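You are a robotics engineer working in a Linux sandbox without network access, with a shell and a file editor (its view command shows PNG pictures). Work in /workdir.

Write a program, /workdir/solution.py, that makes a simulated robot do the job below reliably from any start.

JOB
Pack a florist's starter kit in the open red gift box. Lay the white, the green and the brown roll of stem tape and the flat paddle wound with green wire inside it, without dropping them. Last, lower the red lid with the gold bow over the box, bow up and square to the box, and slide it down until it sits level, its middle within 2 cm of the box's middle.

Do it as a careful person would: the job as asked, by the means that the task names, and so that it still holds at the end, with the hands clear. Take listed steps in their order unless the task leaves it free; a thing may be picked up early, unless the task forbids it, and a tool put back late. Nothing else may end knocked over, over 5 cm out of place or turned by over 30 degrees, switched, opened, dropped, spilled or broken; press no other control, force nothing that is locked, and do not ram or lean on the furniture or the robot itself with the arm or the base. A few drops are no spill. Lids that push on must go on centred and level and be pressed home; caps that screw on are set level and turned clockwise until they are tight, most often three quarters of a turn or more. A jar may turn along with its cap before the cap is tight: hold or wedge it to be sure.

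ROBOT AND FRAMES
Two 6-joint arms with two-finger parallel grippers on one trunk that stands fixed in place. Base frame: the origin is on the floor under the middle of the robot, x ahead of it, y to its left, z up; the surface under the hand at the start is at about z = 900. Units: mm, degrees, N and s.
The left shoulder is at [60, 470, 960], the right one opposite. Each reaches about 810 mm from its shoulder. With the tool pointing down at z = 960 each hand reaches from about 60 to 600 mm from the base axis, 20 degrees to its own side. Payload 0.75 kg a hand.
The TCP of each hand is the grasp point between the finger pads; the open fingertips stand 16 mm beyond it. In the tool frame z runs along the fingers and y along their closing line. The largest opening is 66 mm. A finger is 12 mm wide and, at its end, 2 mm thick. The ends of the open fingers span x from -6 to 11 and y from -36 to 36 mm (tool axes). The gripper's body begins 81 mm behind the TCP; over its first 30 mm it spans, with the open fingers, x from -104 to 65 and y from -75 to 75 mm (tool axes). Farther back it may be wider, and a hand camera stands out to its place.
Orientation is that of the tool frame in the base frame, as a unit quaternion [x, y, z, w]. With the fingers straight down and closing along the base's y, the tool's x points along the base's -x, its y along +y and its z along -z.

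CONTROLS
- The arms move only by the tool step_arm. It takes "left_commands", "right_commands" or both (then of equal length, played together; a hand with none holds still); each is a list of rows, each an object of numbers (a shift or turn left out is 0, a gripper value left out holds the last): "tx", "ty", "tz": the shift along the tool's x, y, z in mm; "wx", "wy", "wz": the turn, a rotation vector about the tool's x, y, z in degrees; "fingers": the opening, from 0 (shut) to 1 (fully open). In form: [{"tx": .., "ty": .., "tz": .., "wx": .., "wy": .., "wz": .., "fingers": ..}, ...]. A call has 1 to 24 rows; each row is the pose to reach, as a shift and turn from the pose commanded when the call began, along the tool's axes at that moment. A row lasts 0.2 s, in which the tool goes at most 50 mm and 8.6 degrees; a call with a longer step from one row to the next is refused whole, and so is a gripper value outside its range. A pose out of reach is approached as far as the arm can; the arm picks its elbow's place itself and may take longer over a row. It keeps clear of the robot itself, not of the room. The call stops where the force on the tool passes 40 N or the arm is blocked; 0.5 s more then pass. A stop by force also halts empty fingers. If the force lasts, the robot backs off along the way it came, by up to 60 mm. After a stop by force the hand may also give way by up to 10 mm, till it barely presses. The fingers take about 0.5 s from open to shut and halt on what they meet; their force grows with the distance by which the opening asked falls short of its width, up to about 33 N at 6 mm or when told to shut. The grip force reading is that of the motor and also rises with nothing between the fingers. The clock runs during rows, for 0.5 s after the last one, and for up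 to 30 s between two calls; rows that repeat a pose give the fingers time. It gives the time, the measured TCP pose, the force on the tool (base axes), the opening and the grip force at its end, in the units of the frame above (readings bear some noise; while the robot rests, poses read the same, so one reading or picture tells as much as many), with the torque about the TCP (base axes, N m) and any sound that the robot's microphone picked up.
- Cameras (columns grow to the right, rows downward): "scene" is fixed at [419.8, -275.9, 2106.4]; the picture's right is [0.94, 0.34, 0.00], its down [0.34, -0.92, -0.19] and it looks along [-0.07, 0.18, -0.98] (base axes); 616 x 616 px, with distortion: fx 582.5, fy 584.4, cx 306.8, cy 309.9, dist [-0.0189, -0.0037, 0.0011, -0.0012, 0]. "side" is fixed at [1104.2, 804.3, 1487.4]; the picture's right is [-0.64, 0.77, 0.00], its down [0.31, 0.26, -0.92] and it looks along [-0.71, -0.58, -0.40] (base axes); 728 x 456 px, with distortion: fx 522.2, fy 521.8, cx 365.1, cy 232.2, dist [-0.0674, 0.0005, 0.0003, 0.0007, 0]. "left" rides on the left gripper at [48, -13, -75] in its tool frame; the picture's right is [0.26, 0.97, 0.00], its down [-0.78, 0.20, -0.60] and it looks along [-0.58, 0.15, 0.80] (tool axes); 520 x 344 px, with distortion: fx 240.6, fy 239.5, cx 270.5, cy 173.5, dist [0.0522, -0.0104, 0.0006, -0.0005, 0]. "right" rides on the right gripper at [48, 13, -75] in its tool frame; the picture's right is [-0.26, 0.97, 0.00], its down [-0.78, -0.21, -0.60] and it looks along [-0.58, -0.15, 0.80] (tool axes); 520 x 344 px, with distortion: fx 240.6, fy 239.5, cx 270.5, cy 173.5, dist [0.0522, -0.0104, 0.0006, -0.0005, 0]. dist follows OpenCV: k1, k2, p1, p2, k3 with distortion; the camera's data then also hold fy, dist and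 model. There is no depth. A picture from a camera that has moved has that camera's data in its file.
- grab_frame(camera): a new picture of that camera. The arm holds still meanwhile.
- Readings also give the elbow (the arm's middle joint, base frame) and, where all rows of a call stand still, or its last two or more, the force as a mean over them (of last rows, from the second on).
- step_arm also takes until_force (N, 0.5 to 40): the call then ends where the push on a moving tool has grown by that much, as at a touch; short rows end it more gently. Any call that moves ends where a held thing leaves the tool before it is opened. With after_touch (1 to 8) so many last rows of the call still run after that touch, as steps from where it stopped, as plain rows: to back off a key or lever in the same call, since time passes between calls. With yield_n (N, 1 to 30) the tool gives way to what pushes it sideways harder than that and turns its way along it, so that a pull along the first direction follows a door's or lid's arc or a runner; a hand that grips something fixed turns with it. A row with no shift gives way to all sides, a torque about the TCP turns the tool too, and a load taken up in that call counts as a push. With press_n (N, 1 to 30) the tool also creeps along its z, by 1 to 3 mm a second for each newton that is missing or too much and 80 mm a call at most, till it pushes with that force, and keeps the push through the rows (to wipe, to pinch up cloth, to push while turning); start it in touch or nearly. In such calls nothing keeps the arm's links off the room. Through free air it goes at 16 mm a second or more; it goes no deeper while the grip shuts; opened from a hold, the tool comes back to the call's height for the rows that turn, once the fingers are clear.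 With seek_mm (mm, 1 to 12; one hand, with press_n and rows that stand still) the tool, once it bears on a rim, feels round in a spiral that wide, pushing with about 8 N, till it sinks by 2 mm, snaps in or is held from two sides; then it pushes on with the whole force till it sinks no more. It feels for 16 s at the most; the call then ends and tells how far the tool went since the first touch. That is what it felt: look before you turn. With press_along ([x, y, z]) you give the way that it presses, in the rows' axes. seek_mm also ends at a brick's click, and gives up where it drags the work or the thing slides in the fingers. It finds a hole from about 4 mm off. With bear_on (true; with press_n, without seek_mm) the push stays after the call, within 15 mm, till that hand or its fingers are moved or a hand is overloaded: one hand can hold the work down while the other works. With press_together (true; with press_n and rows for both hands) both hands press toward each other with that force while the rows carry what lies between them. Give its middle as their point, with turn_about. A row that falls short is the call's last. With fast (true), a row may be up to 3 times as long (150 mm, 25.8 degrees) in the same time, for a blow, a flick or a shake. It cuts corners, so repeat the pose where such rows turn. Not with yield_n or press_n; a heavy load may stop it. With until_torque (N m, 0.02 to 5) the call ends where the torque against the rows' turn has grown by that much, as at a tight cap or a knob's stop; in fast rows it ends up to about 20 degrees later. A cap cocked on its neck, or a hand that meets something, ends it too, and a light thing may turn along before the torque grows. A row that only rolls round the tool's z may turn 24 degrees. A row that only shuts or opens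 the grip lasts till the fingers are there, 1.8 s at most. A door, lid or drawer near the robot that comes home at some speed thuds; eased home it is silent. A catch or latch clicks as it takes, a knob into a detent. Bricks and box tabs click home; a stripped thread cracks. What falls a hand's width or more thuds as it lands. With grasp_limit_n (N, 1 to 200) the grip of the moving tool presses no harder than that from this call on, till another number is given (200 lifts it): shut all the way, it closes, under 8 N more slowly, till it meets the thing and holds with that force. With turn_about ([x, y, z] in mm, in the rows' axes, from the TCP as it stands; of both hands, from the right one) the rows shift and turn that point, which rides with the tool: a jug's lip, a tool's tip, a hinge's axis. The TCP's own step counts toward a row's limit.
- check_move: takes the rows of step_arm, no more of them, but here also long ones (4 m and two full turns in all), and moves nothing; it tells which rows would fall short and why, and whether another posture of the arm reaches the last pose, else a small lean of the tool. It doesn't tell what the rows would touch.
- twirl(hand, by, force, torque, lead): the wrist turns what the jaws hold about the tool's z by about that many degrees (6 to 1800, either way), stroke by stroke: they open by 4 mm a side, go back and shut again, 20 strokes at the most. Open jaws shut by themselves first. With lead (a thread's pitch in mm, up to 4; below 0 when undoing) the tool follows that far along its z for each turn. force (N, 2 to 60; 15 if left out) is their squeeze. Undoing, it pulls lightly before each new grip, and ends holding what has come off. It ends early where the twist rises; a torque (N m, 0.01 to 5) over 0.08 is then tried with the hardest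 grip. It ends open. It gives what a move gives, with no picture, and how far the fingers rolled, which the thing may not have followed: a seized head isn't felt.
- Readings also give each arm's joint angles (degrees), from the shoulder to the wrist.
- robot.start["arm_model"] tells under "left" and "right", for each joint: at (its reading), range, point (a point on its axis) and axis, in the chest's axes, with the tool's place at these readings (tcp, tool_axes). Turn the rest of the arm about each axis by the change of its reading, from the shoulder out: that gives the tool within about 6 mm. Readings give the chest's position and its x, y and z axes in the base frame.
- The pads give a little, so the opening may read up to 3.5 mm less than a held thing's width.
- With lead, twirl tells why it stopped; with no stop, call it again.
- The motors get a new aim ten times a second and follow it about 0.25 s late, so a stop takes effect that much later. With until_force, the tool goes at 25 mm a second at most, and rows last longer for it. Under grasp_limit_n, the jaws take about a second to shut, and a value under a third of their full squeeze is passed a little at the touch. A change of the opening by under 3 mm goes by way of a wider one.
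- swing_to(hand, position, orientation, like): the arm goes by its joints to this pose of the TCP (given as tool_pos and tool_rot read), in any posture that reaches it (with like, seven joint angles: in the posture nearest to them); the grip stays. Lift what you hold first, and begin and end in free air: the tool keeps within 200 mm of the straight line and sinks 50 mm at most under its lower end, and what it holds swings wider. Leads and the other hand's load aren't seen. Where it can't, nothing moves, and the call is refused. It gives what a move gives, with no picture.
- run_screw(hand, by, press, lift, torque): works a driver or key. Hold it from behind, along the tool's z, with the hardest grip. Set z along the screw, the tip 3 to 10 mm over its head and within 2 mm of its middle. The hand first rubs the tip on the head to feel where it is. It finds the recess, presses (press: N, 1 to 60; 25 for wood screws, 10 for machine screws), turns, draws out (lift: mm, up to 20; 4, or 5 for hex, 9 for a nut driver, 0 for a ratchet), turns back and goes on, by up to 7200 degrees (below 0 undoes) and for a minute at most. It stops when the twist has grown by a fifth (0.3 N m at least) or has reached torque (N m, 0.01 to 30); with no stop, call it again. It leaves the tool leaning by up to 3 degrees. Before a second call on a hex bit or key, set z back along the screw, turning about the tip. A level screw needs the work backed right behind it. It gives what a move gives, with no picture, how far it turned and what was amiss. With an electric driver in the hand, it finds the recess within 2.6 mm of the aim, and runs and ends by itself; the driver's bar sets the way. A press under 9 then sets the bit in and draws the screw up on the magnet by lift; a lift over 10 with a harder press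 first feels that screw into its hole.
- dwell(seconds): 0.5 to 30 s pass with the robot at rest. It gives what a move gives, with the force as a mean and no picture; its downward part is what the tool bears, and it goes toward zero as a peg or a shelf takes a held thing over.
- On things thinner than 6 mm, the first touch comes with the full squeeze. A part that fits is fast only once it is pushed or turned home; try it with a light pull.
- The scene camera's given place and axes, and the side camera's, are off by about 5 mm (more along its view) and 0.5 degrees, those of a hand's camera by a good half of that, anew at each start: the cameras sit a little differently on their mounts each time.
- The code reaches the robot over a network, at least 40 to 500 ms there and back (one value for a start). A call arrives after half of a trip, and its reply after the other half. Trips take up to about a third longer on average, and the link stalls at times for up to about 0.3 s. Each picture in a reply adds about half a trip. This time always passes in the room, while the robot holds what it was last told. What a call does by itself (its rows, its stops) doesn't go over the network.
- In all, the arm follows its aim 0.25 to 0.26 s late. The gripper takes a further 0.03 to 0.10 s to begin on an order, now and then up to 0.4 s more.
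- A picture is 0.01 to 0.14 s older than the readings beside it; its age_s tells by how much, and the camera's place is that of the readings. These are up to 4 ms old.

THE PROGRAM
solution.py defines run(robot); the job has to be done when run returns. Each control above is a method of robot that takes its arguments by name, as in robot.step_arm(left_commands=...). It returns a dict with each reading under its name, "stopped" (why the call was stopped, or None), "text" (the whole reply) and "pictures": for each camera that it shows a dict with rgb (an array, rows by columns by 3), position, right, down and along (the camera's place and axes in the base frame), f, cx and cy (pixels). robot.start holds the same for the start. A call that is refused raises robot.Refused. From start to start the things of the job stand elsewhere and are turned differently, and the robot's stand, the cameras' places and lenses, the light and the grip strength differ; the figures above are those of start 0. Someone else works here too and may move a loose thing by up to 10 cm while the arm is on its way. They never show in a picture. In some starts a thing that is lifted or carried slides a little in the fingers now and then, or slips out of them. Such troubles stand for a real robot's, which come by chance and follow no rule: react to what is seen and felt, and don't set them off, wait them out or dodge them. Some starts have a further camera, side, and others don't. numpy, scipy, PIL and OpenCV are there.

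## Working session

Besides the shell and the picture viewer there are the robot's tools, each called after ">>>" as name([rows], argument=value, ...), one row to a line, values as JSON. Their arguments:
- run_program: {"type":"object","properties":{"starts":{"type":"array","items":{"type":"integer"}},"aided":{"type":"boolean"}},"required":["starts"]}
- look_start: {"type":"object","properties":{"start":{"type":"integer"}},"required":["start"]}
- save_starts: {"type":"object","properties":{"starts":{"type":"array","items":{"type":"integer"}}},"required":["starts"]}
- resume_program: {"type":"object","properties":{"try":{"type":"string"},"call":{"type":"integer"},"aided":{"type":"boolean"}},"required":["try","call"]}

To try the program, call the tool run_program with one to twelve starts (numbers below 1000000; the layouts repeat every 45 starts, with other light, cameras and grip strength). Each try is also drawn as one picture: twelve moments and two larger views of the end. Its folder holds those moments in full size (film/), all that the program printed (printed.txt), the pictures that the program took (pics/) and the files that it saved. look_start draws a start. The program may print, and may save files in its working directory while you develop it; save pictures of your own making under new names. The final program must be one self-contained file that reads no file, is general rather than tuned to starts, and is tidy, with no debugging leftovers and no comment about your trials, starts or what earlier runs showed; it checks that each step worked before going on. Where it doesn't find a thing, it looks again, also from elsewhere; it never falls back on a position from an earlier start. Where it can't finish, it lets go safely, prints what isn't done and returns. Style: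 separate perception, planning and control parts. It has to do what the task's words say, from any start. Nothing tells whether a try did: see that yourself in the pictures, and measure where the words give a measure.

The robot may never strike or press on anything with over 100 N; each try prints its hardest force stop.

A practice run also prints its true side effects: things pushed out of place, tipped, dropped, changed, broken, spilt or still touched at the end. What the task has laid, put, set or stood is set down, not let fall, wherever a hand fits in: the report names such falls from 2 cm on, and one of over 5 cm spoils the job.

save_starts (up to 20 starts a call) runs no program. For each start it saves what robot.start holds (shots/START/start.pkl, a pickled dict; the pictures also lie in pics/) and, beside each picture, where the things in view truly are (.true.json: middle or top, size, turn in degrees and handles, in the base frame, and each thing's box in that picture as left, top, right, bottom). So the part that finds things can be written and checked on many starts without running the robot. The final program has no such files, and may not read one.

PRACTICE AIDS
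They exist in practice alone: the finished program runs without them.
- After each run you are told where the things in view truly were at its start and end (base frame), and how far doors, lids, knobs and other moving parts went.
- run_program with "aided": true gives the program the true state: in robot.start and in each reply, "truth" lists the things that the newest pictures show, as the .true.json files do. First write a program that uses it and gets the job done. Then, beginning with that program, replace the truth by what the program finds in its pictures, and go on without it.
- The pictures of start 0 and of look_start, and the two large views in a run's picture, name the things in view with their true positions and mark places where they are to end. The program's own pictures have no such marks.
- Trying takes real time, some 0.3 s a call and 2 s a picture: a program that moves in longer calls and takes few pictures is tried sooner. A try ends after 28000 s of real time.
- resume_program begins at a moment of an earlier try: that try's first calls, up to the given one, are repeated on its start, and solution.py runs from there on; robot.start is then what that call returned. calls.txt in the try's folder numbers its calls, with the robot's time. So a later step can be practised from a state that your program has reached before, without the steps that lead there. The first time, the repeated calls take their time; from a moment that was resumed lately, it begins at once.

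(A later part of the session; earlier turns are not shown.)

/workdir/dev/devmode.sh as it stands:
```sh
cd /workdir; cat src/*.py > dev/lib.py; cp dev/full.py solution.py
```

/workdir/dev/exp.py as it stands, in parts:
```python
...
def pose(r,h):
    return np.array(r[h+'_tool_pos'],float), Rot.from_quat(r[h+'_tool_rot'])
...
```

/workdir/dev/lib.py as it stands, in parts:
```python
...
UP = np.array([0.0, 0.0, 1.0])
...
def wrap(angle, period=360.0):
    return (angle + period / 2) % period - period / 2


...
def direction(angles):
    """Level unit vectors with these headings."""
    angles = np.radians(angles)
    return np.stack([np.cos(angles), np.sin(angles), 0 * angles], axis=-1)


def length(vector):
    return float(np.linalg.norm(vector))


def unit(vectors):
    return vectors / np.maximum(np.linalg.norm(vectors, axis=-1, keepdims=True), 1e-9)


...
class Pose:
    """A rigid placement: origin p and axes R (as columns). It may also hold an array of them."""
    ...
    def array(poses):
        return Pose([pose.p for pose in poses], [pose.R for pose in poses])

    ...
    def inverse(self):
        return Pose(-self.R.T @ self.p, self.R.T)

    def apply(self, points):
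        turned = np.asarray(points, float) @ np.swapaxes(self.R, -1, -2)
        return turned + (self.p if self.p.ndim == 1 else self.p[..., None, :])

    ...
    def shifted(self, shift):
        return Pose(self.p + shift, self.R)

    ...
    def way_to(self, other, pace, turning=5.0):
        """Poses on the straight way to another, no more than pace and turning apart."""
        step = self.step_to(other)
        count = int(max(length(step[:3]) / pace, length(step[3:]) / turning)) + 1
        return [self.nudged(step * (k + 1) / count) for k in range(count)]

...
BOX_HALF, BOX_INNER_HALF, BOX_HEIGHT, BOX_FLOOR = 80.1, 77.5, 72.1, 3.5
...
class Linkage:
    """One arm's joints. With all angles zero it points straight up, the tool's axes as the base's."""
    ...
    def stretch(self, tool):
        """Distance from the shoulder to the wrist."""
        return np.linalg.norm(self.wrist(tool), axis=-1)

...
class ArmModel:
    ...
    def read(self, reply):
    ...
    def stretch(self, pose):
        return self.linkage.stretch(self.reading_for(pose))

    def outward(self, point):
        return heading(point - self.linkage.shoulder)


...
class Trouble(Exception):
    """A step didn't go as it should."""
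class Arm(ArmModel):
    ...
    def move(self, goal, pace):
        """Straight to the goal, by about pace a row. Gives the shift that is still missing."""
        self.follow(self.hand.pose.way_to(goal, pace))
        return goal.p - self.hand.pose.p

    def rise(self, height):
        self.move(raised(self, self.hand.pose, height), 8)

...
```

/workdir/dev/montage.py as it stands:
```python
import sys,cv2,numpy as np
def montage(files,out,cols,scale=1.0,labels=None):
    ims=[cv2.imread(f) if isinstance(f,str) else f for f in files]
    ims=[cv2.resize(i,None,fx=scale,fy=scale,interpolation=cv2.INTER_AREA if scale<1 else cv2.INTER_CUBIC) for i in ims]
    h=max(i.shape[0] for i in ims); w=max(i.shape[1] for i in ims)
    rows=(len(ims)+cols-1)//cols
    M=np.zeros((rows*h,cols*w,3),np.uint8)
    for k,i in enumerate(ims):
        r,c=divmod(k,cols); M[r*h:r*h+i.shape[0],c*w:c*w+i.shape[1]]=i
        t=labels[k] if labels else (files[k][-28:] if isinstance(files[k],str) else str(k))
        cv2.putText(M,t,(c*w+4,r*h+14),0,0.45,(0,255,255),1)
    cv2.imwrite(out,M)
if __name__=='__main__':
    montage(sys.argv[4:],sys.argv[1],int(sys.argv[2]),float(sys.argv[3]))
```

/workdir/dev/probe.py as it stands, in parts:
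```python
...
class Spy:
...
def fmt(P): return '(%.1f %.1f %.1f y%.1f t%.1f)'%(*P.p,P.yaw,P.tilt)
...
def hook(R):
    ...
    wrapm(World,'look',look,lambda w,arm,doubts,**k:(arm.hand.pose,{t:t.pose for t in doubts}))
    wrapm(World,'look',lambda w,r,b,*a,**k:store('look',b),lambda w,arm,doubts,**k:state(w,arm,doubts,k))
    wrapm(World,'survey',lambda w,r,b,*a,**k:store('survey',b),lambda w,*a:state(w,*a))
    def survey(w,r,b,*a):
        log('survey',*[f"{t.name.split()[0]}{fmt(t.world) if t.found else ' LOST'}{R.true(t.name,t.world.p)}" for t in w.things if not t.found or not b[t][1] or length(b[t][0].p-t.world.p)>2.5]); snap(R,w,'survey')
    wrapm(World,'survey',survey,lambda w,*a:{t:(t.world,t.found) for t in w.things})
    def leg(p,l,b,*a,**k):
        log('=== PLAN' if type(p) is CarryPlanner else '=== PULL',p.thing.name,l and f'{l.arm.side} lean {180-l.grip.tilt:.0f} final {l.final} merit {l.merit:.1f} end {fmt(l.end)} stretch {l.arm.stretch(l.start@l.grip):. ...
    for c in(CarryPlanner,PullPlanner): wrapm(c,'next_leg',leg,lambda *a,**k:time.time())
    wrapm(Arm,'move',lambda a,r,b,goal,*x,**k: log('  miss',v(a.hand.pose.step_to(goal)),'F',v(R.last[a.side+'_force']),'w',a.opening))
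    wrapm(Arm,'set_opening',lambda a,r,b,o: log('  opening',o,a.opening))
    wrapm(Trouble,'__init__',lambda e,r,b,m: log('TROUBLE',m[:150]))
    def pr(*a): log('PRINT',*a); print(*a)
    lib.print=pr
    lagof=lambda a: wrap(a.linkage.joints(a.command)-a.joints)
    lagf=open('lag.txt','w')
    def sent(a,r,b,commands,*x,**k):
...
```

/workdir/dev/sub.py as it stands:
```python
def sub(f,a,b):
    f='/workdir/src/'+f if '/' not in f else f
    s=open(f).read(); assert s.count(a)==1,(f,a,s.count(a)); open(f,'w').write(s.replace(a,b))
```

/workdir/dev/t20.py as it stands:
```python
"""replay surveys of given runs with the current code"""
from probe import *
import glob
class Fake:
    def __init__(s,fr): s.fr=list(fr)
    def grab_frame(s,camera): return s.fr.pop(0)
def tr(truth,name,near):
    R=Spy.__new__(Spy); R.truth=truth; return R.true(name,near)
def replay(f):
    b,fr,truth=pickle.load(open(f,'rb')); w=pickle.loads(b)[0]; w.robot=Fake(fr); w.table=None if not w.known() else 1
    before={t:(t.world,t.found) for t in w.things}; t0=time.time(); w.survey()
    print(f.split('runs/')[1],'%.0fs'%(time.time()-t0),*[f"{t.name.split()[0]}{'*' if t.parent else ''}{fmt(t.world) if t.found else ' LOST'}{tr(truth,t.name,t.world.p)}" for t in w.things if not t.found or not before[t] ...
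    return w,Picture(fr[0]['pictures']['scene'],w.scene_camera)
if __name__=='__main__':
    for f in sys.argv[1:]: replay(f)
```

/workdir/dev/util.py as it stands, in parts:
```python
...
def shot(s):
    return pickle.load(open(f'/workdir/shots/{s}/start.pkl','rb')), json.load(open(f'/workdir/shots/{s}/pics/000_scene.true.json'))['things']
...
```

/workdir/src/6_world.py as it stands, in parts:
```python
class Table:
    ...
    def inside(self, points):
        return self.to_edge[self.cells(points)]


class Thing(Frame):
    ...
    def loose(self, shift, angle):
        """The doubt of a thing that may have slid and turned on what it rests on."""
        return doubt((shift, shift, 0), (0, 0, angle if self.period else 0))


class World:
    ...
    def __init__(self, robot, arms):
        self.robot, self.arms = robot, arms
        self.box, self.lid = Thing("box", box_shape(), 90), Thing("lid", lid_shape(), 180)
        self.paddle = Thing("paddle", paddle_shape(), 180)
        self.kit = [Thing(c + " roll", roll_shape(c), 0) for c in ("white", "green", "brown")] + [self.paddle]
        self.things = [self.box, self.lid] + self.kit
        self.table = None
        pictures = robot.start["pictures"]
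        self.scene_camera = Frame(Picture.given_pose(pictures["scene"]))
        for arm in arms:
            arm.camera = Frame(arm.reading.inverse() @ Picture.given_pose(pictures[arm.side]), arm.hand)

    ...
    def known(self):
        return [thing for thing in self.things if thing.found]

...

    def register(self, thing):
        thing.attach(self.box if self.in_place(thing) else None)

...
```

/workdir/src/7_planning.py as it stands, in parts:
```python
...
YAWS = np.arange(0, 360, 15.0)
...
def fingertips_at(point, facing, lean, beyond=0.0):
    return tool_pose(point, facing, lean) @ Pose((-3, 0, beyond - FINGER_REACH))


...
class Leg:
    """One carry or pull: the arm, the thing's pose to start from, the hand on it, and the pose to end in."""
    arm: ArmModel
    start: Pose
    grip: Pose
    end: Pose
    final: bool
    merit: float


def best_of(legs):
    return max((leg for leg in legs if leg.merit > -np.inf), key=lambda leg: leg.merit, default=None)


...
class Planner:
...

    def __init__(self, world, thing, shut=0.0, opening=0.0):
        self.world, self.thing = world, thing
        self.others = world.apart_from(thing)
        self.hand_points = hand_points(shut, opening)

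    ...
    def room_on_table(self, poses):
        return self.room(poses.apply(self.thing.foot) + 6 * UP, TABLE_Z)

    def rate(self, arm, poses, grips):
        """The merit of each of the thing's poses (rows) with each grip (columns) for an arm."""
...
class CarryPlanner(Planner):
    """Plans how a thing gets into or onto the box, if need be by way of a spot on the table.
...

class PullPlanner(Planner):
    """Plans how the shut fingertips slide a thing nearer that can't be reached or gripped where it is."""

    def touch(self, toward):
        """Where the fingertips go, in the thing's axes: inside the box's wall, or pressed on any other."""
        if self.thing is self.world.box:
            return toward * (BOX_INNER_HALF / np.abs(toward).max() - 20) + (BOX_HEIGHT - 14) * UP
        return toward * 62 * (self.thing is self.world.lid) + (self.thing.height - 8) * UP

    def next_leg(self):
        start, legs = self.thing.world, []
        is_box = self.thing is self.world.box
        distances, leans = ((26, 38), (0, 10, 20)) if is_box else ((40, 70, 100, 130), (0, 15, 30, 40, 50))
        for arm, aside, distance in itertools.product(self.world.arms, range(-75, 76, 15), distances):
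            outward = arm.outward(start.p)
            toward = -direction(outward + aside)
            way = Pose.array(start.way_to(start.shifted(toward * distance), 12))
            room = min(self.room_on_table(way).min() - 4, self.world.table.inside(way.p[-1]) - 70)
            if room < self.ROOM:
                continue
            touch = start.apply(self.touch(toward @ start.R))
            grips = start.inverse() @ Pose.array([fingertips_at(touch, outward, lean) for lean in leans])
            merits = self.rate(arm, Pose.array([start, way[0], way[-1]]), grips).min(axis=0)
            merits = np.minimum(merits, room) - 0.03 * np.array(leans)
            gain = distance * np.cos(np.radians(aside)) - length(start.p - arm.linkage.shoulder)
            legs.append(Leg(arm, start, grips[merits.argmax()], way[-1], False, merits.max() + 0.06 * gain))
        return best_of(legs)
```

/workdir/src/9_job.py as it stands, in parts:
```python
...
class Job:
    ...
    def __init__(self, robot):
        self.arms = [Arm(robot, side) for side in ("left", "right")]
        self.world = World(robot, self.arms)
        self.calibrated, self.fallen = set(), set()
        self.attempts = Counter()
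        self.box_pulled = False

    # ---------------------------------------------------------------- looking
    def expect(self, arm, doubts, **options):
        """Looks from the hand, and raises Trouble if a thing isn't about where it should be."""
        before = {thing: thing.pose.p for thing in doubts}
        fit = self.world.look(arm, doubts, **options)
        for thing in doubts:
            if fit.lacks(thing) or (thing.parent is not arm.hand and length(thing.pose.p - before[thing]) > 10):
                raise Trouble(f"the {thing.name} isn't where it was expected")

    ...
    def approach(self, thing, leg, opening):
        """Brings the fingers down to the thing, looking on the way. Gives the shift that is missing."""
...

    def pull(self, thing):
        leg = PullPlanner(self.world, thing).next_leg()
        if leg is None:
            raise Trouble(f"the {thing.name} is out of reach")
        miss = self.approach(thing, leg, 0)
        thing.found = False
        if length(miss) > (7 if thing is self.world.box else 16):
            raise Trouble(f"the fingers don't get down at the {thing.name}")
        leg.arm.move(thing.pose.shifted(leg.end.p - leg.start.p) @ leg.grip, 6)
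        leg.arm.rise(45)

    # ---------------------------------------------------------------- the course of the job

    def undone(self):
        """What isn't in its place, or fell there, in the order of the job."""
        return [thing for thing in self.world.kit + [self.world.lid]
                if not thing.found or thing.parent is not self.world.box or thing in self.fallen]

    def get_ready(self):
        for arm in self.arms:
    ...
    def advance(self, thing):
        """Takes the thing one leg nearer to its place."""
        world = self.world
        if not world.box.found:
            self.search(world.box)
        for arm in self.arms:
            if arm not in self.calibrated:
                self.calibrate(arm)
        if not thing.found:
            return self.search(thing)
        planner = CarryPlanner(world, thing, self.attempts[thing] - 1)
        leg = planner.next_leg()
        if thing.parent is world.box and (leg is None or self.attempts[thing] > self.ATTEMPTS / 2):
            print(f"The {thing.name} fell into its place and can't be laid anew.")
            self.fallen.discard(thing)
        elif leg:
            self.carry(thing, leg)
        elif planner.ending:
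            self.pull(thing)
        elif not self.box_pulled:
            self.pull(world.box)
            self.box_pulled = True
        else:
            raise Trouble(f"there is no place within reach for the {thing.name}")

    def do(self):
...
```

>>> run_program(starts=[35,36,37,38,39,40,41,42,43,44])

```text
start 35: the program ran to its end; ended at 365 s after 161 calls; force stops 0; side effects: none; picture: runs/031_start35/film.png
truly, at the start (base frame, mm): stem tape middle [391.0, 191.0, 906.0], turned -71.0 degrees; gift box top [512.0, -37.0, 904.0], turned -12.0 degrees; stem tape middle [312.0, 87.0, 906.0], turned 120.0 degrees; stem tape middle [336.0, -104.0, 906.0], turned 43.0 degrees; paddle of florist wire middle [311.0, -274.0, 909.0], turned -99.0 degrees; box lid middle [498.0, -307.0, 926.0], turned 67.0 degrees; gift box middle [512.0, -37.0, 936.0], turned -12.0 degrees
truly, at the end (base frame, mm): stem tape middle [510.0, -57.0, 910.0], turned -170.0 degrees; stem tape middle [510.0, -49.0, 923.0], turned 136.0 degrees; stem tape middle [511.0, -48.0, 936.0], turned 62.0 degrees; paddle of florist wire middle [507.0, -43.0, 952.0], turned -161.0 degrees; box lid middle [511.0, -38.0, 972.0], turned 78.0 degrees; gift box middle [511.0, -38.0, 936.0], turned -12.0 degrees
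Setback: the white roll isn't where it was expected.
The kit is in the box and the lid is on.

start 36: the program ran to its end; ended at 341 s after 181 calls; force stops 0; side effects: none; picture: runs/031_start36/film.png
truly, at the start (base frame, mm): stem tape middle [714.0, 324.0, 906.0], turned -67.0 degrees; gift box top [602.0, 124.0, 904.0], turned 91.0 degrees; stem tape middle [361.0, 325.0, 906.0], turned -105.0 degrees; stem tape middle [457.0, 189.0, 906.0], turned -161.0 degrees; paddle of florist wire middle [360.0, -47.0, 909.0], turned 124.0 degrees; box lid middle [616.0, -187.0, 926.0], turned -161.0 degrees; gift box middle [602.0, 124.0, 936.0], turned 91.0 degrees
truly, at the end (base frame, mm): stem tape middle [582.0, 118.0, 910.0], turned -65.0 degrees; stem tape middle [580.0, 119.0, 923.0], turned -91.0 degrees; stem tape middle [581.0, 117.0, 936.0], turned -137.0 degrees; paddle of florist wire middle [587.0, 116.0, 952.0], turned 136.0 degrees; box lid middle [602.0, 123.0, 972.0], turned 1.0 degrees; gift box middle [602.0, 122.0, 936.0], turned 91.0 degrees
truly, parts that move: leaf shine spray trigger turns from 0 (shut) to 20 (open) degrees: -0 at the start, -0 to -0 on the way, -0 at the end
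Setback: the white roll isn't where it was expected.
The kit is in the box and the lid is on.

start 37: the program ran to its end; ended at 348 s after 175 calls; force stops 0; side effects: none; picture: runs/031_start37/film.png
truly, at the start (base frame, mm): stem tape middle [513.0, 239.0, 906.0], turned -63.0 degrees; gift box top [507.0, -25.0, 904.0], turned 86.0 degrees; stem tape middle [358.0, 272.0, 906.0], turned 142.0 degrees; stem tape middle [306.0, 99.0, 906.0], turned -111.0 degrees; paddle of florist wire middle [305.0, -56.0, 909.0], turned 0.0 degrees; box lid middle [502.0, -226.0, 926.0], turned 78.0 degrees; gift box middle [507.0, -25.0, 936.0], turned 86.0 degrees
truly, at the end (base frame, mm): stem tape middle [511.0, -45.0, 910.0], turned -26.0 degrees; gift box top [509.0, -25.0, 904.0], turned 86.0 degrees; stem tape middle [509.0, -44.0, 923.0], turned -175.0 degrees; stem tape middle [515.0, -45.0, 936.0], turned -130.0 degrees; paddle of florist wire middle [517.0, -38.0, 952.0], turned 42.0 degrees; box lid middle [508.0, -25.0, 972.0], turned 86.0 degrees; gift box middle [509.0, -25.0, 936.0], turned 86.0 degrees
The kit is in the box and the lid is on.

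start 38: the program ran to its end; ended at 332 s after 174 calls; force stops 0; side effects: none; picture: runs/031_start38/film.png
truly, at the start (base frame, mm): stem tape middle [618.0, 490.0, 906.0], turned -40.0 degrees; gift box top [565.0, 230.0, 904.0], turned -101.0 degrees; stem tape middle [507.0, 407.0, 906.0], turned -131.0 degrees; stem tape middle [357.0, 304.0, 906.0], turned 167.0 degrees; paddle of florist wire middle [428.0, -33.0, 909.0], turned -120.0 degrees; box lid middle [623.0, -119.0, 926.0], turned 179.0 degrees; gift box middle [565.0, 230.0, 936.0], turned -101.0 degrees
truly, at the end (base frame, mm): stem tape middle [553.0, 224.0, 910.0], turned -66.0 degrees; stem tape middle [552.0, 224.0, 923.0], turned -157.0 degrees; stem tape middle [554.0, 223.0, 936.0], turned -174.0 degrees; paddle of florist wire middle [556.0, 225.0, 952.0], turned -56.0 degrees; box lid middle [567.0, 232.0, 972.0], turned -10.0 degrees; gift box middle [567.0, 232.0, 936.0], turned -101.0 degrees
truly, parts that move: leaf shine spray trigger turns from 0 (shut) to 20 (open) degrees: -0 at the start, -0 to -0 on the way, -0 at the end
The kit is in the box and the lid is on.

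start 39: the program ran to its end; ended at 299 s after 157 calls; force stops 0; side effects: none; picture: runs/031_start39/film.png
truly, at the start (base frame, mm): stem tape middle [572.0, 456.0, 906.0], turned -80.0 degrees; gift box top [580.0, 220.0, 904.0], turned -90.0 degrees; stem tape middle [464.0, 413.0, 906.0], turned 107.0 degrees; stem tape middle [368.0, 169.0, 906.0], turned 124.0 degrees; paddle of florist wire middle [351.0, 46.0, 909.0], turned -44.0 degrees; box lid middle [553.0, -84.0, 926.0], turned 13.0 degrees; gift box middle [580.0, 220.0, 936.0], turned -90.0 degrees
truly, at the end (base frame, mm): stem tape middle [561.0, 210.0, 910.0], turned -80.0 degrees; stem tape middle [561.0, 210.0, 923.0], turned 107.0 degrees; stem tape middle [561.0, 210.0, 936.0], turned 155.0 degrees; paddle of florist wire middle [567.0, 214.0, 952.0], turned -60.0 degrees; box lid middle [580.0, 219.0, 972.0], turned -180.0 degrees; gift box middle [580.0, 219.0, 936.0], turned -90.0 degrees
Setback: the paddle isn't where it was expected.
The kit is in the box and the lid is on.

start 40: the program ran to its end; ended at 296 s after 157 calls; force stops 0; side effects: none; picture: runs/031_start40/film.png
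truly, at the start (base frame, mm): stem tape middle [585.0, 366.0, 906.0], turned -164.0 degrees; gift box top [555.0, 104.0, 904.0], turned -85.0 degrees; stem tape middle [396.0, 302.0, 906.0], turned 178.0 degrees; stem tape middle [347.0, 163.0, 906.0], turned -88.0 degrees; paddle of florist wire middle [309.0, -114.0, 909.0], turned -95.0 degrees; box lid middle [476.0, -181.0, 926.0], turned -92.0 degrees; gift box middle [555.0, 104.0, 936.0], turned -85.0 degrees
truly, at the end (base frame, mm): stem tape middle [534.0, 94.0, 910.0], turned -159.0 degrees; stem tape middle [537.0, 92.0, 923.0], turned -168.0 degrees; stem tape middle [542.0, 87.0, 936.0], turned -66.0 degrees; paddle of florist wire middle [552.0, 92.0, 952.0], turned -53.0 degrees; box lid middle [558.0, 97.0, 972.0], turned 6.0 degrees; gift box middle [558.0, 98.0, 936.0], turned -84.0 degrees
truly, parts that move: leaf shine spray trigger turns from 0 (shut) to 20 (open) degrees: -0 at the start, -0 to -0 on the way, -0 at the end
Setback: the white roll isn't where it was expected.
The kit is in the box and the lid is on.

start 41: the program ran to its end; ended at 288 s after 160 calls; force stops 0; side effects: none; picture: runs/031_start41/film.png
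truly, at the start (base frame, mm): stem tape middle [525.0, 314.0, 906.0], turned 1.0 degrees; gift box top [599.0, 170.0, 904.0], turned -170.0 degrees; stem tape middle [382.0, 362.0, 906.0], turned -83.0 degrees; stem tape middle [353.0, 216.0, 906.0], turned -133.0 degrees; paddle of florist wire middle [441.0, 19.0, 909.0], turned -77.0 degrees; box lid middle [608.0, -114.0, 926.0], turned 61.0 degrees; gift box middle [599.0, 170.0, 936.0], turned -170.0 degrees
truly, at the end (base frame, mm): stem tape middle [579.0, 162.0, 910.0], turned 20.0 degrees; gift box top [598.0, 168.0, 904.0], turned -170.0 degrees; stem tape middle [578.0, 162.0, 923.0], turned -59.0 degrees; stem tape middle [579.0, 163.0, 936.0], turned -95.0 degrees; paddle of florist wire middle [585.0, 166.0, 952.0], turned -35.0 degrees; box lid middle [597.0, 168.0, 972.0], turned 10.0 degrees; gift box middle [598.0, 168.0, 936.0], turned -170.0 degrees
Setback: the green roll isn't where it was expected.
The kit is in the box and the lid is on.

start 42: the program ran to its end; ended at 65 s after 27 calls; force stops 0; side effects: none; picture: runs/031_start42/film.png
truly, at the start (base frame, mm): stem tape middle [680.0, 203.0, 906.0], turned 128.0 degrees; gift box top [639.0, -15.0, 904.0], turned 92.0 degrees; stem tape middle [550.0, 220.0, 906.0], turned 46.0 degrees; stem tape middle [435.0, 76.0, 906.0], turned -113.0 degrees; paddle of florist wire middle [507.0, -236.0, 909.0], turned 18.0 degrees; box lid middle [722.0, -288.0, 926.0], turned -98.0 degrees; gift box middle [639.0, -15.0, 936.0], turned 92.0 degrees
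truly, at the end (base frame, mm): stem tape middle [680.0, 203.0, 906.0], turned 128.0 degrees; gift box top [639.0, -15.0, 904.0], turned 92.0 degrees; stem tape middle [550.0, 220.0, 906.0], turned 46.0 degrees; stem tape middle [435.0, 76.0, 906.0], turned -113.0 degrees; paddle of florist wire middle [507.0, -236.0, 909.0], turned 18.0 degrees; box lid middle [722.0, -288.0, 926.0], turned -98.0 degrees; gift box middle [639.0, -15.0, 936.0], turned 92.0 degrees
Setback: the box is out of reach.
Setback: the box is out of reach.
Setback: the box is out of reach.
Setback: the box is out of reach.
Setback: the box is out of reach.
Setback: the box is out of reach.
Setback: the box is out of reach.
Setback: the box is out of reach.
Setback: the box is out of reach.
Setback: the box is out of reach.
Setback: the box is out of reach.
Setback: the box is out of reach.
Setback: the box is out of reach.
Setback: the box is out of reach.
Not done. Not in place: white roll, green roll, brown roll, paddle, lid.

start 43: the program ran to its end; ended at 344 s after 167 calls; force stops 0; side effects: none; picture: runs/031_start43/film.png
truly, at the start (base frame, mm): stem tape middle [740.0, 316.0, 906.0], turned 127.0 degrees; gift box top [603.0, 138.0, 904.0], turned 86.0 degrees; stem tape middle [426.0, 376.0, 906.0], turned 57.0 degrees; stem tape middle [345.0, 104.0, 906.0], turned -110.0 degrees; paddle of florist wire middle [406.0, -9.0, 909.0], turned 160.0 degrees; box lid middle [620.0, -188.0, 926.0], turned 141.0 degrees; gift box middle [603.0, 138.0, 936.0], turned 86.0 degrees
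truly, at the end (base frame, mm): stem tape middle [584.0, 138.0, 910.0], turned 135.0 degrees; stem tape middle [584.0, 138.0, 923.0], turned 66.0 degrees; stem tape middle [588.0, 139.0, 936.0], turned -71.0 degrees; paddle of florist wire middle [599.0, 137.0, 952.0], turned 145.0 degrees; box lid middle [604.0, 137.0, 972.0], turned -4.0 degrees; gift box middle [604.0, 138.0, 936.0], turned 86.0 degrees
truly, parts that move: leaf shine spray trigger turns from 0 (shut) to 20 (open) degrees: -0 at the start, -0 to -0 on the way, -0 at the end
The kit is in the box and the lid is on.

start 44: the program ran to its end; ended at 309 s after 165 calls; force stops 0; side effects: none; picture: runs/031_start44/film.png
truly, at the start (base frame, mm): stem tape middle [679.0, 348.0, 906.0], turned -115.0 degrees; gift box top [591.0, 111.0, 904.0], turned -7.0 degrees; stem tape middle [483.0, 261.0, 906.0], turned 84.0 degrees; stem tape middle [310.0, 120.0, 906.0], turned -124.0 degrees; paddle of florist wire middle [369.0, -95.0, 909.0], turned 149.0 degrees; box lid middle [623.0, -157.0, 926.0], turned -67.0 degrees; gift box middle [591.0, 111.0, 936.0], turned -7.0 degrees
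truly, at the end (base frame, mm): stem tape middle [569.0, 113.0, 910.0], turned -125.0 degrees; stem tape middle [568.0, 112.0, 923.0], turned 106.0 degrees; stem tape middle [569.0, 111.0, 936.0], turned -88.0 degrees; paddle of florist wire middle [583.0, 116.0, 952.0], turned 113.0 degrees; box lid middle [589.0, 110.0, 972.0], turned -8.0 degrees; gift box middle [589.0, 110.0, 936.0], turned -8.0 degrees
truly, parts that move: leaf shine spray trigger turns from 0 (shut) to 20 (open) degrees: -0 at the start, -0 to -0 on the way, -0 at the end
The kit is in the box and the lid is on.
```

>>> look_start(start=42)

```text
time_s: 0.0
left_tool_pos: [260.3, 650.5, 1151.2]
left_tool_rot: [-0.001, 1.0, -0.01, -0.011]
left_force: [-0.4, -0.6, -0.4]
left_ft_torque: [-0.01, 0.01, -0.01]
left_gripper_width: 66.0
left_finger_force: 0.0
left_joint angles: [-42.0, -13.5, 0.0, 87.0, -0.1, 108.2, -42.0]
left_elbow: [48.8, 462.1, 1265.9]
right_tool_pos: [267.6, -111.6, 1158.5]
right_tool_rot: [-0.001, 1.0, -0.005, -0.003]
right_force: [-0.9, 0.0, 0.1]
right_ft_torque: [-0.01, 0.03, -0.01]
right_gripper_width: 65.8
right_finger_force: 0.0
right_joint angles: [59.9, 17.3, 0.0, 47.2, 0.0, 116.2, 59.8]
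right_elbow: [135.1, -342.2, 1230.8]
chest position: [0.0, -0.0, 959.9]
chest axes: [[1.0, 0.0, 0.0], [0.0, 1.0, 0.0], [0.0, 0.0, 1.0]]
pictures: runs/032_start42/pics/000_scene.png, runs/032_start42/pics/000_right.png, runs/032_start42/pics/000_left.png, runs/032_start42/pics/000_side.png
```

```bash
cd /workdir; cat dev/t27.py; cat dev/util.py | head -60; cat dev/fault.py | head -50
```

```text
from t20 import *
f=sys.argv[1]
b,fr,truth=pickle.load(open(f,'rb')); w=pickle.loads(b)[0]; w.robot=Fake(fr); w.table=1; w.survey()
t=next(t for t in w.kit+[w.lid] if t.parent is not w.box)
p=CarryPlanner(w,t,0)
print(t.name,len(p.goals),{a.side:(m.max(),np.isfinite(m).sum(),np.isfinite(m).any(0).astype(int)) for a,m in p.ending.items()})
for a,m in p.ending.items():
    for i in np.argsort(-m.max(1))[:8]: print(fmt(p.goals[i][0]),p.goals[i][1],m[i])
starts=Pose.array(p.alike(t.world))
for a in w.arms: print(a.side,p.rate(a,starts,p.grips))
for poses,room in p.table_spots():
    on=p.onward_merits(poses)
    lim=np.minimum(on,room)
    print(poses.p[0,:2],'room %.1f onward %.1f lim %.1f'%(room.max(),on.max(),lim.max()),[p.merits_at(a,poses,lim).max().round(1) for a in w.arms]) if on.max()>-np.inf else None
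l=p.next_leg(); print(l and (l.arm.side,l.merit,fmt(l.end)))
import sys,json,pickle; sys.path.insert(0,'/workdir/dev')
from lib import *
from montage import montage
np.set_printoptions(precision=2,suppress=True,linewidth=170)
def NFrame(*a,name='',**k):
    f=Frame(*a,**k); f.name=name; return f
def truth_bodies(things,lid_yaw=0):
    out={}; cols=['white','green','brown']
    for t in things:
        if 'centre' not in t: continue
        p=Pose.level(t['centre'][0],t['centre'][1],t['foot_top_z'][0],t['yaw']); n=t['name']
        if n=='stem tape': c=cols.pop(0); out[c]=NFrame(p,solids=roll_shape(c),name=c)
        elif n=='gift box': out['box']=NFrame(p,solids=box_shape(),name='box')
        elif n=='box lid': out['lid']=NFrame(p@Pose.level(0,0,0,lid_yaw),solids=lid_shape(),name='lid')
        elif n.startswith('paddle'): out['paddle']=NFrame(p,solids=paddle_shape(),name='paddle')
    return out
def shot(s):
    return pickle.load(open(f'/workdir/shots/{s}/start.pkl','rb')), json.load(open(f'/workdir/shots/{s}/pics/000_scene.true.json'))['things']
def draw(pic,tracked,bodies,z=2,crop=None):
    im=cv2.resize(pic.rgb[...,::-1].astype(np.uint8),None,fx=z,fy=z,interpolation=cv2.INTER_CUBIC)
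    o=Outline(pic,list(tracked),list(bodies))
    if len(o.points):
        off,w=o.search(3)
        for p,f,k in zip(o.pixels,off,w):
            c=(255,255,0) if k>0.3 and abs(f)<1.5 else (255,0,255)
            cv2.circle(im,tuple(np.round(((p+0.5)*z-0.5)*8).astype(int)),6,c,-1,cv2.LINE_AA,3)
        if crop:
            c=(o.pixels.min(0)+o.pixels.max(0))/2*z; x,y=np.maximum(c-np.array(crop)/2,0).astype(int); im=im[y:y+crop[1],x:x+crop[0]]
    return im
def rpose(r,h): return Pose(r[h+'_tool_pos'],Rotation.from_quat(r[h+'_tool_rot']).as_matrix())
def handframes(r,h,data,mount=None):
    hand=Frame(rpose(r,h),name='hand'); w=r[h+'_gripper_width']
    cam=Frame(mount or hand.pose.inverse()@Picture.given_pose(data),hand,name='cam')
    F=[Frame(Pose((0,s*w/2,0)),hand,finger_shape(s),name=f'f{s}') for s in (-1,1)]
    return hand,cam,F
"""dev only: makes things fall from the fingers, or falsifies beliefs"""
from probe import *
import re
def inject(R,job,faults):
    """faults: list of (kind, thing, phase, extra); phase counts the step_arm calls since the grip shut"""
    faults=list(faults); state={'n':None}
    real=R.__getattr__('step_arm')
    def step_arm(**kw):
        key=next(k for k in kw if k.endswith('_commands')); arm=next(a for a in job.arms if key.startswith(a.side)); rows=kw[key]
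        held=[t for t in job.world.things if t.parent is arm.hand]
        if not held or 'fingers' in rows[0]:
            state['n']=0; return real(**kw)
        state['n']+=1
        for f in faults:
            kind,name,phase,extra=f
            if held[0].name.startswith(name) and phase==state['n']:
                faults.remove(f); R.log('FAULT',f,fmt(held[0].world))
                if kind=='drop':
                    k=max(1,int(len(rows)*extra)); real(**{key:rows[:k]})
                    real(**{key:[{'fingers':min(1,(arm.opening+22)/66)}]*3}); r=dict(real(**{key:[{'fingers':0}]*3}))
                    r['stopped']='the held thing left the tool'; return r
                if kind=='slide':
                    off=Pose(extra[:3],turn(extra[3:])); row=lambda P:dict(zip(Arm.ROW_KEYS,np.r_[P.p,turn_vector(P.R)].tolist()))
                    real(**{key:[{'fingers':min(1,(arm.opening+12)/66)}]*2}); real(**{key:[row(P) for P in Pose().way_to(off,4,4)]}); real(**{key:[{'fingers':0}]*2})
                    r=rows[-1]; last=off.inverse()@Pose([r[k] for k in Arm.ROW_KEYS[:3]],turn([r[k] for k in Arm.ROW_KEYS[3:]]))
                    return real(**{key:[row(P) for P in Pose().way_to(last,6,3)]})
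                if kind=='belief':
                    held[0].pose=held[0].pose.nudged(np.array(extra,float))
                if kind=='box':
                    job.world.box.pose=job.world.box.pose.nudged(np.array(extra,float))
        return real(**kw)
    R.step_arm=step_arm
def start_number(): return int(re.search(r'start(\d+)',os.getcwd())[1])
```

View /workdir/runs/032_start42/pics/000_scene.png

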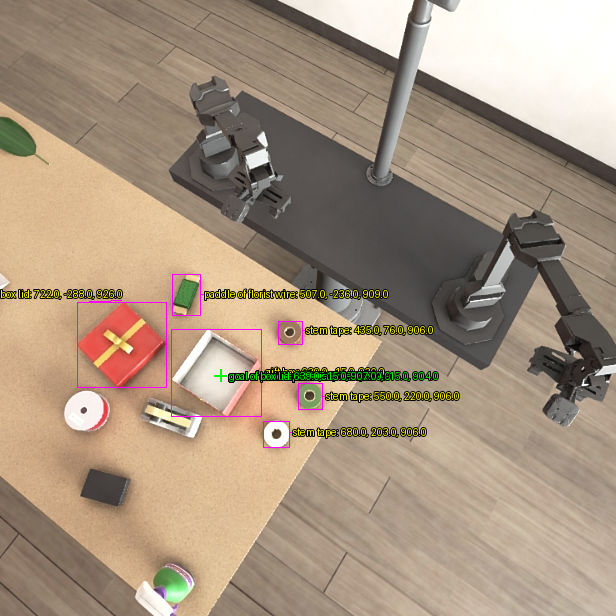

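```bash
cd /workdir; ls shots | tr '\n' ' '; sed -n 1,25p dev/t20.py; python3 - <<'E'
import sys; sys.path.insert(0,'dev')
from util import *
import glob
s=sorted(glob.glob('shots/*'))[0].split('/')[1]
st,_=shot(s)
L=Linkage(st,'right'); print(L.shoulder,L.upper,L.fore,L.hand,L.upper+L.fore)
print(st['arm_model']['right']['range'])
E
```

```text
0 1 10 11 12 13 14 15 16 17 18 19 2 20 21 22 23 24 25 26 27 28 29 3 4 5 6 7 8 9 """replay surveys of given runs with the current code"""
from probe import *
import glob
class Fake:
    def __init__(s,fr): s.fr=list(fr)
    def grab_frame(s,camera): return s.fr.pop(0)
def tr(truth,name,near):
    R=Spy.__new__(Spy); R.truth=truth; return R.true(name,near)
def replay(f):
    b,fr,truth=pickle.load(open(f,'rb')); w=pickle.loads(b)[0]; w.robot=Fake(fr); w.table=None if not w.known() else 1
    before={t:(t.world,t.found) for t in w.things}; t0=time.time(); w.survey()
    print(f.split('runs/')[1],'%.0fs'%(time.time()-t0),*[f"{t.name.split()[0]}{'*' if t.parent else ''}{fmt(t.world) if t.found else ' LOST'}{tr(truth,t.name,t.world.p)}" for t in w.things if not t.found or not before[t][1] or length(before[t][0].p-t.world.p)>2.5])
    return w,Picture(fr[0]['pictures']['scene'],w.scene_camera)
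if __name__=='__main__':
    for f in sys.argv[1:]: replay(f)
[  59.9 -470.   960.1] 305.8196363872013 300.00043333302034 199.71361996619058 605.8200697202217
[[-175.0, 175.0], [-104.0, 70.0], [0.0, 0.0], [2.0, 178.0], [-175.0, 175.0], [-105.0, 126.0], [-175.0, 175.0]]
```

```bash
cd /workdir; cp -r src dev/src_v3; cd dev; python3 - <<'E'
from sub import sub
sub('7_planning.py','''    def touch(self, toward):
''','''    def touch(self, toward, lean):
''')
sub('7_planning.py','''            return toward * (BOX_INNER_HALF / np.abs(toward).max() - 20) + (BOX_HEIGHT - 14) * UP
''','''            return toward * (BOX_INNER_HALF / np.abs(toward).max() - 16 - 0.45 * lean) + (BOX_HEIGHT - 14) * UP
''')
sub('7_planning.py','''((26, 38), (0, 10, 20)) if is_box''','''((26, 38), (0, 10, 20, 28, 35, 42)) if is_box''')
sub('7_planning.py','''            touch = start.apply(self.touch(toward @ start.R))
            grips = start.inverse() @ Pose.array([fingertips_at(touch, outward, lean) for lean in leans])
''','''            grips = start.inverse() @ Pose.array(
                [fingertips_at(start.apply(self.touch(toward @ start.R, lean)), outward, lean) for lean in leans])
''')
sub('9_job.py','''            self.box_pulled = True
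''','''            self.box_pulled = False
''')
E
cd ..; sh dev/devmode.sh
```

```text
(no output)
```

>>> run_program(starts=[42,87,132], aided=true)

```text
start 42: the program ran to its end; ended at 467 s after 224 calls; force stops 0; side effects: gift box was pushed out of place; picture: runs/033_start42/film.png
truly, at the start (base frame, mm): stem tape middle [680.0, 203.0, 906.0], turned 128.0 degrees; gift box top [639.0, -15.0, 904.0], turned 92.0 degrees; stem tape middle [550.0, 220.0, 906.0], turned 46.0 degrees; stem tape middle [435.0, 76.0, 906.0], turned -113.0 degrees; paddle of florist wire middle [507.0, -236.0, 909.0], turned 18.0 degrees; box lid middle [722.0, -288.0, 926.0], turned -98.0 degrees; gift box middle [639.0, -15.0, 936.0], turned 92.0 degrees
truly, at the end (base frame, mm): stem tape middle [544.0, -69.0, 910.0], turned 35.0 degrees; gift box top [562.0, -71.0, 904.0], turned 93.0 degrees; stem tape middle [543.0, -67.0, 923.0], turned -1.0 degrees; stem tape middle [543.0, -67.0, 936.0], turned -146.0 degrees; paddle of florist wire middle [548.0, -72.0, 952.0], turned 48.0 degrees; box lid middle [562.0, -71.0, 972.0], turned -177.0 degrees; gift box middle [562.0, -71.0, 936.0], turned 93.0 degrees
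truly, parts that move: leaf shine spray trigger turns from 0 (shut) to 20 (open) degrees: -0 at the start, -0 to -0 on the way, -0 at the end
The kit is in the box and the lid is on.

start 87: the program ran to its end; ended at 508 s after 233 calls; force stops 0; side effects: gift box was pushed out of place; picture: runs/033_start87/film.png
truly, at the start (base frame, mm): stem tape middle [680.0, 203.0, 906.0], turned 128.0 degrees; gift box top [639.0, -15.0, 904.0], turned 92.0 degrees; stem tape middle [550.0, 220.0, 906.0], turned 46.0 degrees; stem tape middle [435.0, 76.0, 906.0], turned -113.0 degrees; paddle of florist wire middle [507.0, -236.0, 909.0], turned 18.0 degrees; box lid middle [722.0, -288.0, 926.0], turned -98.0 degrees; gift box middle [639.0, -15.0, 936.0], turned 92.0 degrees
truly, at the end (base frame, mm): stem tape middle [558.0, -79.0, 910.0], turned 33.0 degrees; gift box top [577.0, -78.0, 904.0], turned 95.0 degrees; stem tape middle [567.0, -79.0, 923.0], turned -50.0 degrees; stem tape middle [565.0, -76.0, 936.0], turned -146.0 degrees; paddle of florist wire middle [563.0, -79.0, 952.0], turned 50.0 degrees; box lid middle [577.0, -79.0, 972.0], turned -175.0 degrees; gift box middle [577.0, -78.0, 936.0], turned 95.0 degrees
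truly, parts that move: leaf shine spray trigger turns from 0 (shut) to 20 (open) degrees: -0 at the start, -0 to -0 on the way, -0 at the end
Setback: the green roll isn't where it was expected.
The kit is in the box and the lid is on.

start 132: the program ran to its end; ended at 531 s after 234 calls; force stops 0; side effects: gift box was pushed out of place; picture: runs/033_start132/film.png
truly, at the start (base frame, mm): stem tape middle [680.0, 203.0, 906.0], turned 128.0 degrees; gift box top [639.0, -15.0, 904.0], turned 92.0 degrees; stem tape middle [550.0, 220.0, 906.0], turned 46.0 degrees; stem tape middle [435.0, 76.0, 906.0], turned -113.0 degrees; paddle of florist wire middle [507.0, -236.0, 909.0], turned 18.0 degrees; box lid middle [722.0, -288.0, 926.0], turned -98.0 degrees; gift box middle [639.0, -15.0, 936.0], turned 92.0 degrees
truly, at the end (base frame, mm): stem tape middle [551.0, -70.0, 910.0], turned 65.0 degrees; gift box top [569.0, -73.0, 904.0], turned 94.0 degrees; stem tape middle [557.0, -72.0, 923.0], turned -35.0 degrees; stem tape middle [557.0, -62.0, 936.0], turned -130.0 degrees; paddle of florist wire middle [564.0, -64.0, 952.0], turned 20.0 degrees; box lid middle [570.0, -73.0, 972.0], turned -176.0 degrees; gift box middle [569.0, -73.0, 936.0], turned 94.0 degrees
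truly, parts that move: leaf shine spray trigger turns from 0 (shut) to 20 (open) degrees: -0 at the start, -0 to -0 on the way, -0 at the end
Setback: the white roll isn't where it was expected.
The kit is in the box and the lid is on.
```

```bash
cd /workdir; cp dev/src_v3/*.py src/; cd dev; python3 - <<'E'
from sub import sub
s=open('../src/7_planning.py').read()
i=s.index('class PullPlanner(Planner):')
s=s[:i]+'''class SlidePlanner(Planner):
    """Plans how the fingertips slide a thing over the table. They first travel STANDOFF to get to it."""

    STANDOFF, OPENING = 0.0, 0.0

    def __init__(self, world, thing):
        super().__init__(world, thing, self.OPENING, self.OPENING)
        self.start = thing.world

    def slide(self, arm, shift, hands, worth):
        """The leg that slides the thing by shift, with the best of the hand poses (keyed by their leans)."""
        way = Pose.array(self.start.way_to(self.start.shifted(shift), 12))
        room = min(self.room_on_table(way).min() - 4, self.world.table.inside(way.p[-1]) - 70)
        grips = self.start.inverse() @ Pose.array(list(hands.values()))
        stages = Pose.array([self.start, way[0], way[-1].shifted(self.STANDOFF * unit(shift))])
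        merits = np.minimum(self.rate(arm, stages, grips).min(axis=0), room) - 0.03 * np.array(list(hands))
        merit = merits.max() + 0.06 * worth if room >= self.ROOM else -np.inf
        return Leg(arm, self.start, grips[merits.argmax()], way[-1], False, merit)

    def next_leg(self):
        return best_of(leg for arm in self.world.arms for leg in self.legs(arm, arm.outward(self.start.p)))


class DrawPlanner(SlidePlanner):
    """The shut fingertips press on a thing that can't be gripped where it is, and draw it nearer."""

    def legs(self, arm, outward):
        for aside, distance in itertools.product(range(-75, 76, 15), (40, 70, 100, 130)):
            toward = -direction(outward + aside)
            touch = self.start.apply((self.thing.height - 8) * UP) + toward * 62 * (self.thing is self.world.lid)
            hands = {lean: fingertips_at(touch, outward, lean) for lean in (0, 15, 30, 40, 50)}
            gain = distance * np.cos(np.radians(aside)) - length(self.start.p - arm.linkage.shoulder)
            yield self.slide(arm, toward * distance, hands, gain)


class PullPlanner(SlidePlanner):
    """The shut fingertips hook inside the box and pull it within reach, best along a side or a diagonal."""

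    EASY_REACH = 630.0

    def excess(self, point):
        return max(min(length(point - arm.linkage.shoulder) for arm in self.world.arms) - self.EASY_REACH, 0)

    def legs(self, arm, outward):
        for angle, distance in itertools.product(YAWS, (26, 38, 55, 70, 85, 100, 120)):
            toward = direction(self.start.yaw + angle)
            gain = self.excess(self.start.p) - self.excess(self.start.p + toward * distance)
            if gain > 0:
                wall = self.start.p + toward * BOX_INNER_HALF / np.abs(direction(angle)).max() + BOX_HEIGHT * UP
                hands = {lean: fingertips_at(wall - 14 * UP - toward * (16 + 0.45 * lean), outward, lean)
                         for lean in (0, 10, 20, 28, 35, 42)}
                yield self.slide(arm, toward * distance, hands, gain - 0.4 * distance - abs(wrap(angle, 45)))


class PushPlanner(SlidePlanner):
    """The open fingertips push the closed box toward its home, at a side or astride a corner, under the lid."""

    STANDOFF, OPENING = 22.0, 50.0

    def legs(self, arm, outward):
        for angle, short in itertools.product(YAWS[::3], (12, 22, 32)):
            facing, is_corner = self.start.yaw + angle, angle % 90 > 0
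            distance = (self.world.box_home - self.start.p) @ direction(facing) - short
            if distance > 10 and abs(wrap(facing - outward)) < 75:
                wall = BOX_HALF * np.sqrt(2) - self.OPENING / 2 if is_corner else BOX_HALF
                touch = self.start.p - direction(facing) * (wall + 4 + self.STANDOFF) + 18 * UP
                hands = {lean: fingertips_at(touch, facing, lean) for lean in (35, 42, 48)}
                yield self.slide(arm, direction(facing) * distance, hands, 2 * distance)
'''
open('../src/7_planning.py','w').write(s)
sub('7_planning.py','''    """One carry or pull: the arm''','''    """One carry or slide: the arm''')
sub('7_planning.py','''    def __init__(self, world, thing, shut=0.0, opening=0.0):''','''    def __init__(self, world, thing, shut, opening):''')
sub('6_world.py','''        self.table = None
''','''        self.table, self.box_home = None, None
''')
sub('6_world.py','''    def register(self, thing):
''','''    def box_astray(self):
        """Whether the box was pulled and still stands far from where it was."""
        return self.box_home is not None and length(self.box.pose.p - self.box_home) > 40

    def register(self, thing):
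''')
s=open('../src/9_job.py').read()
i=s.index('    def pull(self, thing):'); j=s.index('    # ---------------------------------------------------------------- the course')
s=s[:i]+'''    def reach_for(self, planner, most_miss):
        """Brings the fingertips to where a slide begins. Gives its leg and its shift."""
        thing, leg = planner.thing, planner.next_leg()
        if leg is None:
            raise Trouble(f"the {thing.name} can't be slid where it is needed")
        if length(self.approach(thing, leg, planner.OPENING)) > most_miss:
            raise Trouble(f"the fingers don't get down at the {thing.name}")
        return leg, leg.end.p - leg.start.p

    def bring_nearer(self, thing):
        world = self.world
        planner, most_miss = (PullPlanner, 7) if thing is world.box else (DrawPlanner, 16)
        leg, shift = self.reach_for(planner(world, thing), most_miss)
        if thing is world.box and world.box_home is None:
            world.box_home = thing.pose.p
        thing.found = False
        leg.arm.move(thing.pose.shifted(shift) @ leg.grip, 6)
        leg.arm.rise(45)

    def push_back(self, box):
        leg, shift = self.reach_for(PushPlanner(self.world, box), 9)
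        box.pose = box.pose.shifted(shift)
        for standoff in (PushPlanner.STANDOFF, 0):
            leg.arm.move((box.pose @ leg.grip).shifted(standoff * unit(shift)), 5)
        leg.arm.rise(70)
        self.expect(leg.arm, {box: box.loose(4, 4)}, with_scene=True)

'''+s[j:]
open('../src/9_job.py','w').write(s)
sub('9_job.py','''        self.box_pulled = False

''','''
''')
sub('9_job.py','''        return [thing for thing in self.world.kit + [self.world.lid]
                if not thing.found or thing.parent is not self.world.box or thing in self.fallen]
''','''        world = self.world
        left = [thing for thing in world.kit + [world.lid]
                if not thing.found or thing.parent is not world.box or thing in self.fallen]
        return left + [world.box] if world.box_astray() else left
''')
sub('9_job.py','''        planner = CarryPlanner(world, thing, self.attempts[thing] - 1)
''','''        if thing is world.box:
            return self.push_back(thing)
        planner = CarryPlanner(world, thing, self.attempts[thing] - 1)
''')
sub('9_job.py','''        elif planner.ending:
            self.pull(thing)
        elif not self.box_pulled:
            self.pull(world.box)
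            self.box_pulled = True
        else:
            raise Trouble(f"there is no place within reach for the {thing.name}")
''','''        else:
            self.bring_nearer(thing if planner.ending else world.box)
''')
s=open('probe.py').read()
s=s.replace("for c in(CarryPlanner,PullPlanner)","for c in(CarryPlanner,SlidePlanner)").replace("else '=== PULL'","else '=== PULL '+type(p).__name__")
open('probe.py','w').write(s)
E
cd ..; sh dev/final.sh; python3 dev/unused.py; sh dev/devmode.sh; ls runs/033_start42/st | grep survey | tr '\n' ' '; grep -n "PULL" runs/033_start42/log.txt runs/030_start720153/log.txt runs/024_start145/log.txt | cut -c1-200
cat > dev/t33.py <<'E'
from t20 import *
def load(f):
    b,fr,truth=pickle.load(open(f,'rb')); w=pickle.loads(b)[0]; w.robot=Fake(fr); w.table=None if not w.known() else 1; w.box_home=None; w.survey(); return w
def show(l): print(l and f'{l.arm.side} lean {180-l.grip.tilt:.0f} merit {l.merit:.1f} {fmt(l.start)} -> {fmt(l.end)} d {length(l.end.p-l.start.p):.0f} stretch {l.arm.stretch(l.start@l.grip):.0f} {l.arm.stretch(l.end@l.grip):.0f}')
if __name__=='__main__':
    for d in ('033_start42','024_start145'):
        w=load(sorted(glob.glob(f'/workdir/runs/{d}/st/*survey*'))[0]); t=time.time(); show(PullPlanner(w,w.box).next_leg()); print(time.time()-t)
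        home=w.box.pose.p
        w=load(sorted(glob.glob(f'/workdir/runs/{d}/st/*survey*'))[-1]); w.box_home=home; print(w.box_astray()); show(PushPlanner(w,w.box).next_leg())
E
cd dev; python3 t33.py
```

```text
unused: ['run']
lines 1665 max 113
[]
005_survey.pkl 026_survey.pkl 038_survey.pkl 050_survey.pkl 072_survey.pkl 093_survey.pkl 115_survey.pkl 137_survey.pkl 159_survey.pkl 180_survey.pkl 192_survey.pkl 224_survey.pkl runs/033_start42/log.txt:5:[13] === PULL box right lean 42 final False merit -37.0 end (610.4 -37.2 900.0 y1.8 t0.0) stretch 557 521 1s
runs/033_start42/log.txt:16:[26] === PULL box right lean 42 final False merit -32.5 end (583.5 -55.6 900.0 y2.2 t0.0) stretch 526 490 2s
runs/033_start42/log.txt:27:[38] === PULL box right lean 35 final False merit -30.4 end (557.1 -73.7 900.0 y2.9 t0.0) stretch 520 484 1s
runs/033_start42/log.txt:140:[180] === PULL lid right lean 40 final False merit -25.7 end (596.0 -321.5 900.0 y81.4 t0.0) stretch 507 382 2s
runs/030_start720153/log.txt:114:[148] === PULL lid right lean 40 final False merit -28.5 end (568.4 -168.4 900.0 y89.3 t0.0) stretch 546 422 1s
runs/024_start145/log.txt:5:[13] === PULL box left lean 20 final False merit -30.0 end (559.7 98.9 900.0 y9.8 t0.0) stretch 546 511 2s
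right lean 42 merit 10.5 (640.3 -13.7 900.0 y1.8 t0.0) -> (558.2 -101.2 900.0 y1.8 t0.0) d 120 stretch 546 435
3.944817543029785
True
right lean 35 merit 17.5 (562.6 -69.6 900.0 y2.9 t0.0) -> (617.4 -9.1 900.0 y2.9 t0.0) d 82 stretch 433 509
left lean 28 merit 9.2 (590.2 76.2 900.0 y9.8 t0.0) -> (559.2 98.1 900.0 y9.8 t0.0) d 38 stretch 517 482
2.9273488521575928
False
left lean 35 merit 10.3 (565.3 97.6 900.0 y11.6 t0.0) -> (582.5 86.2 900.0 y11.6 t0.0) d 21 stretch 417 436
```

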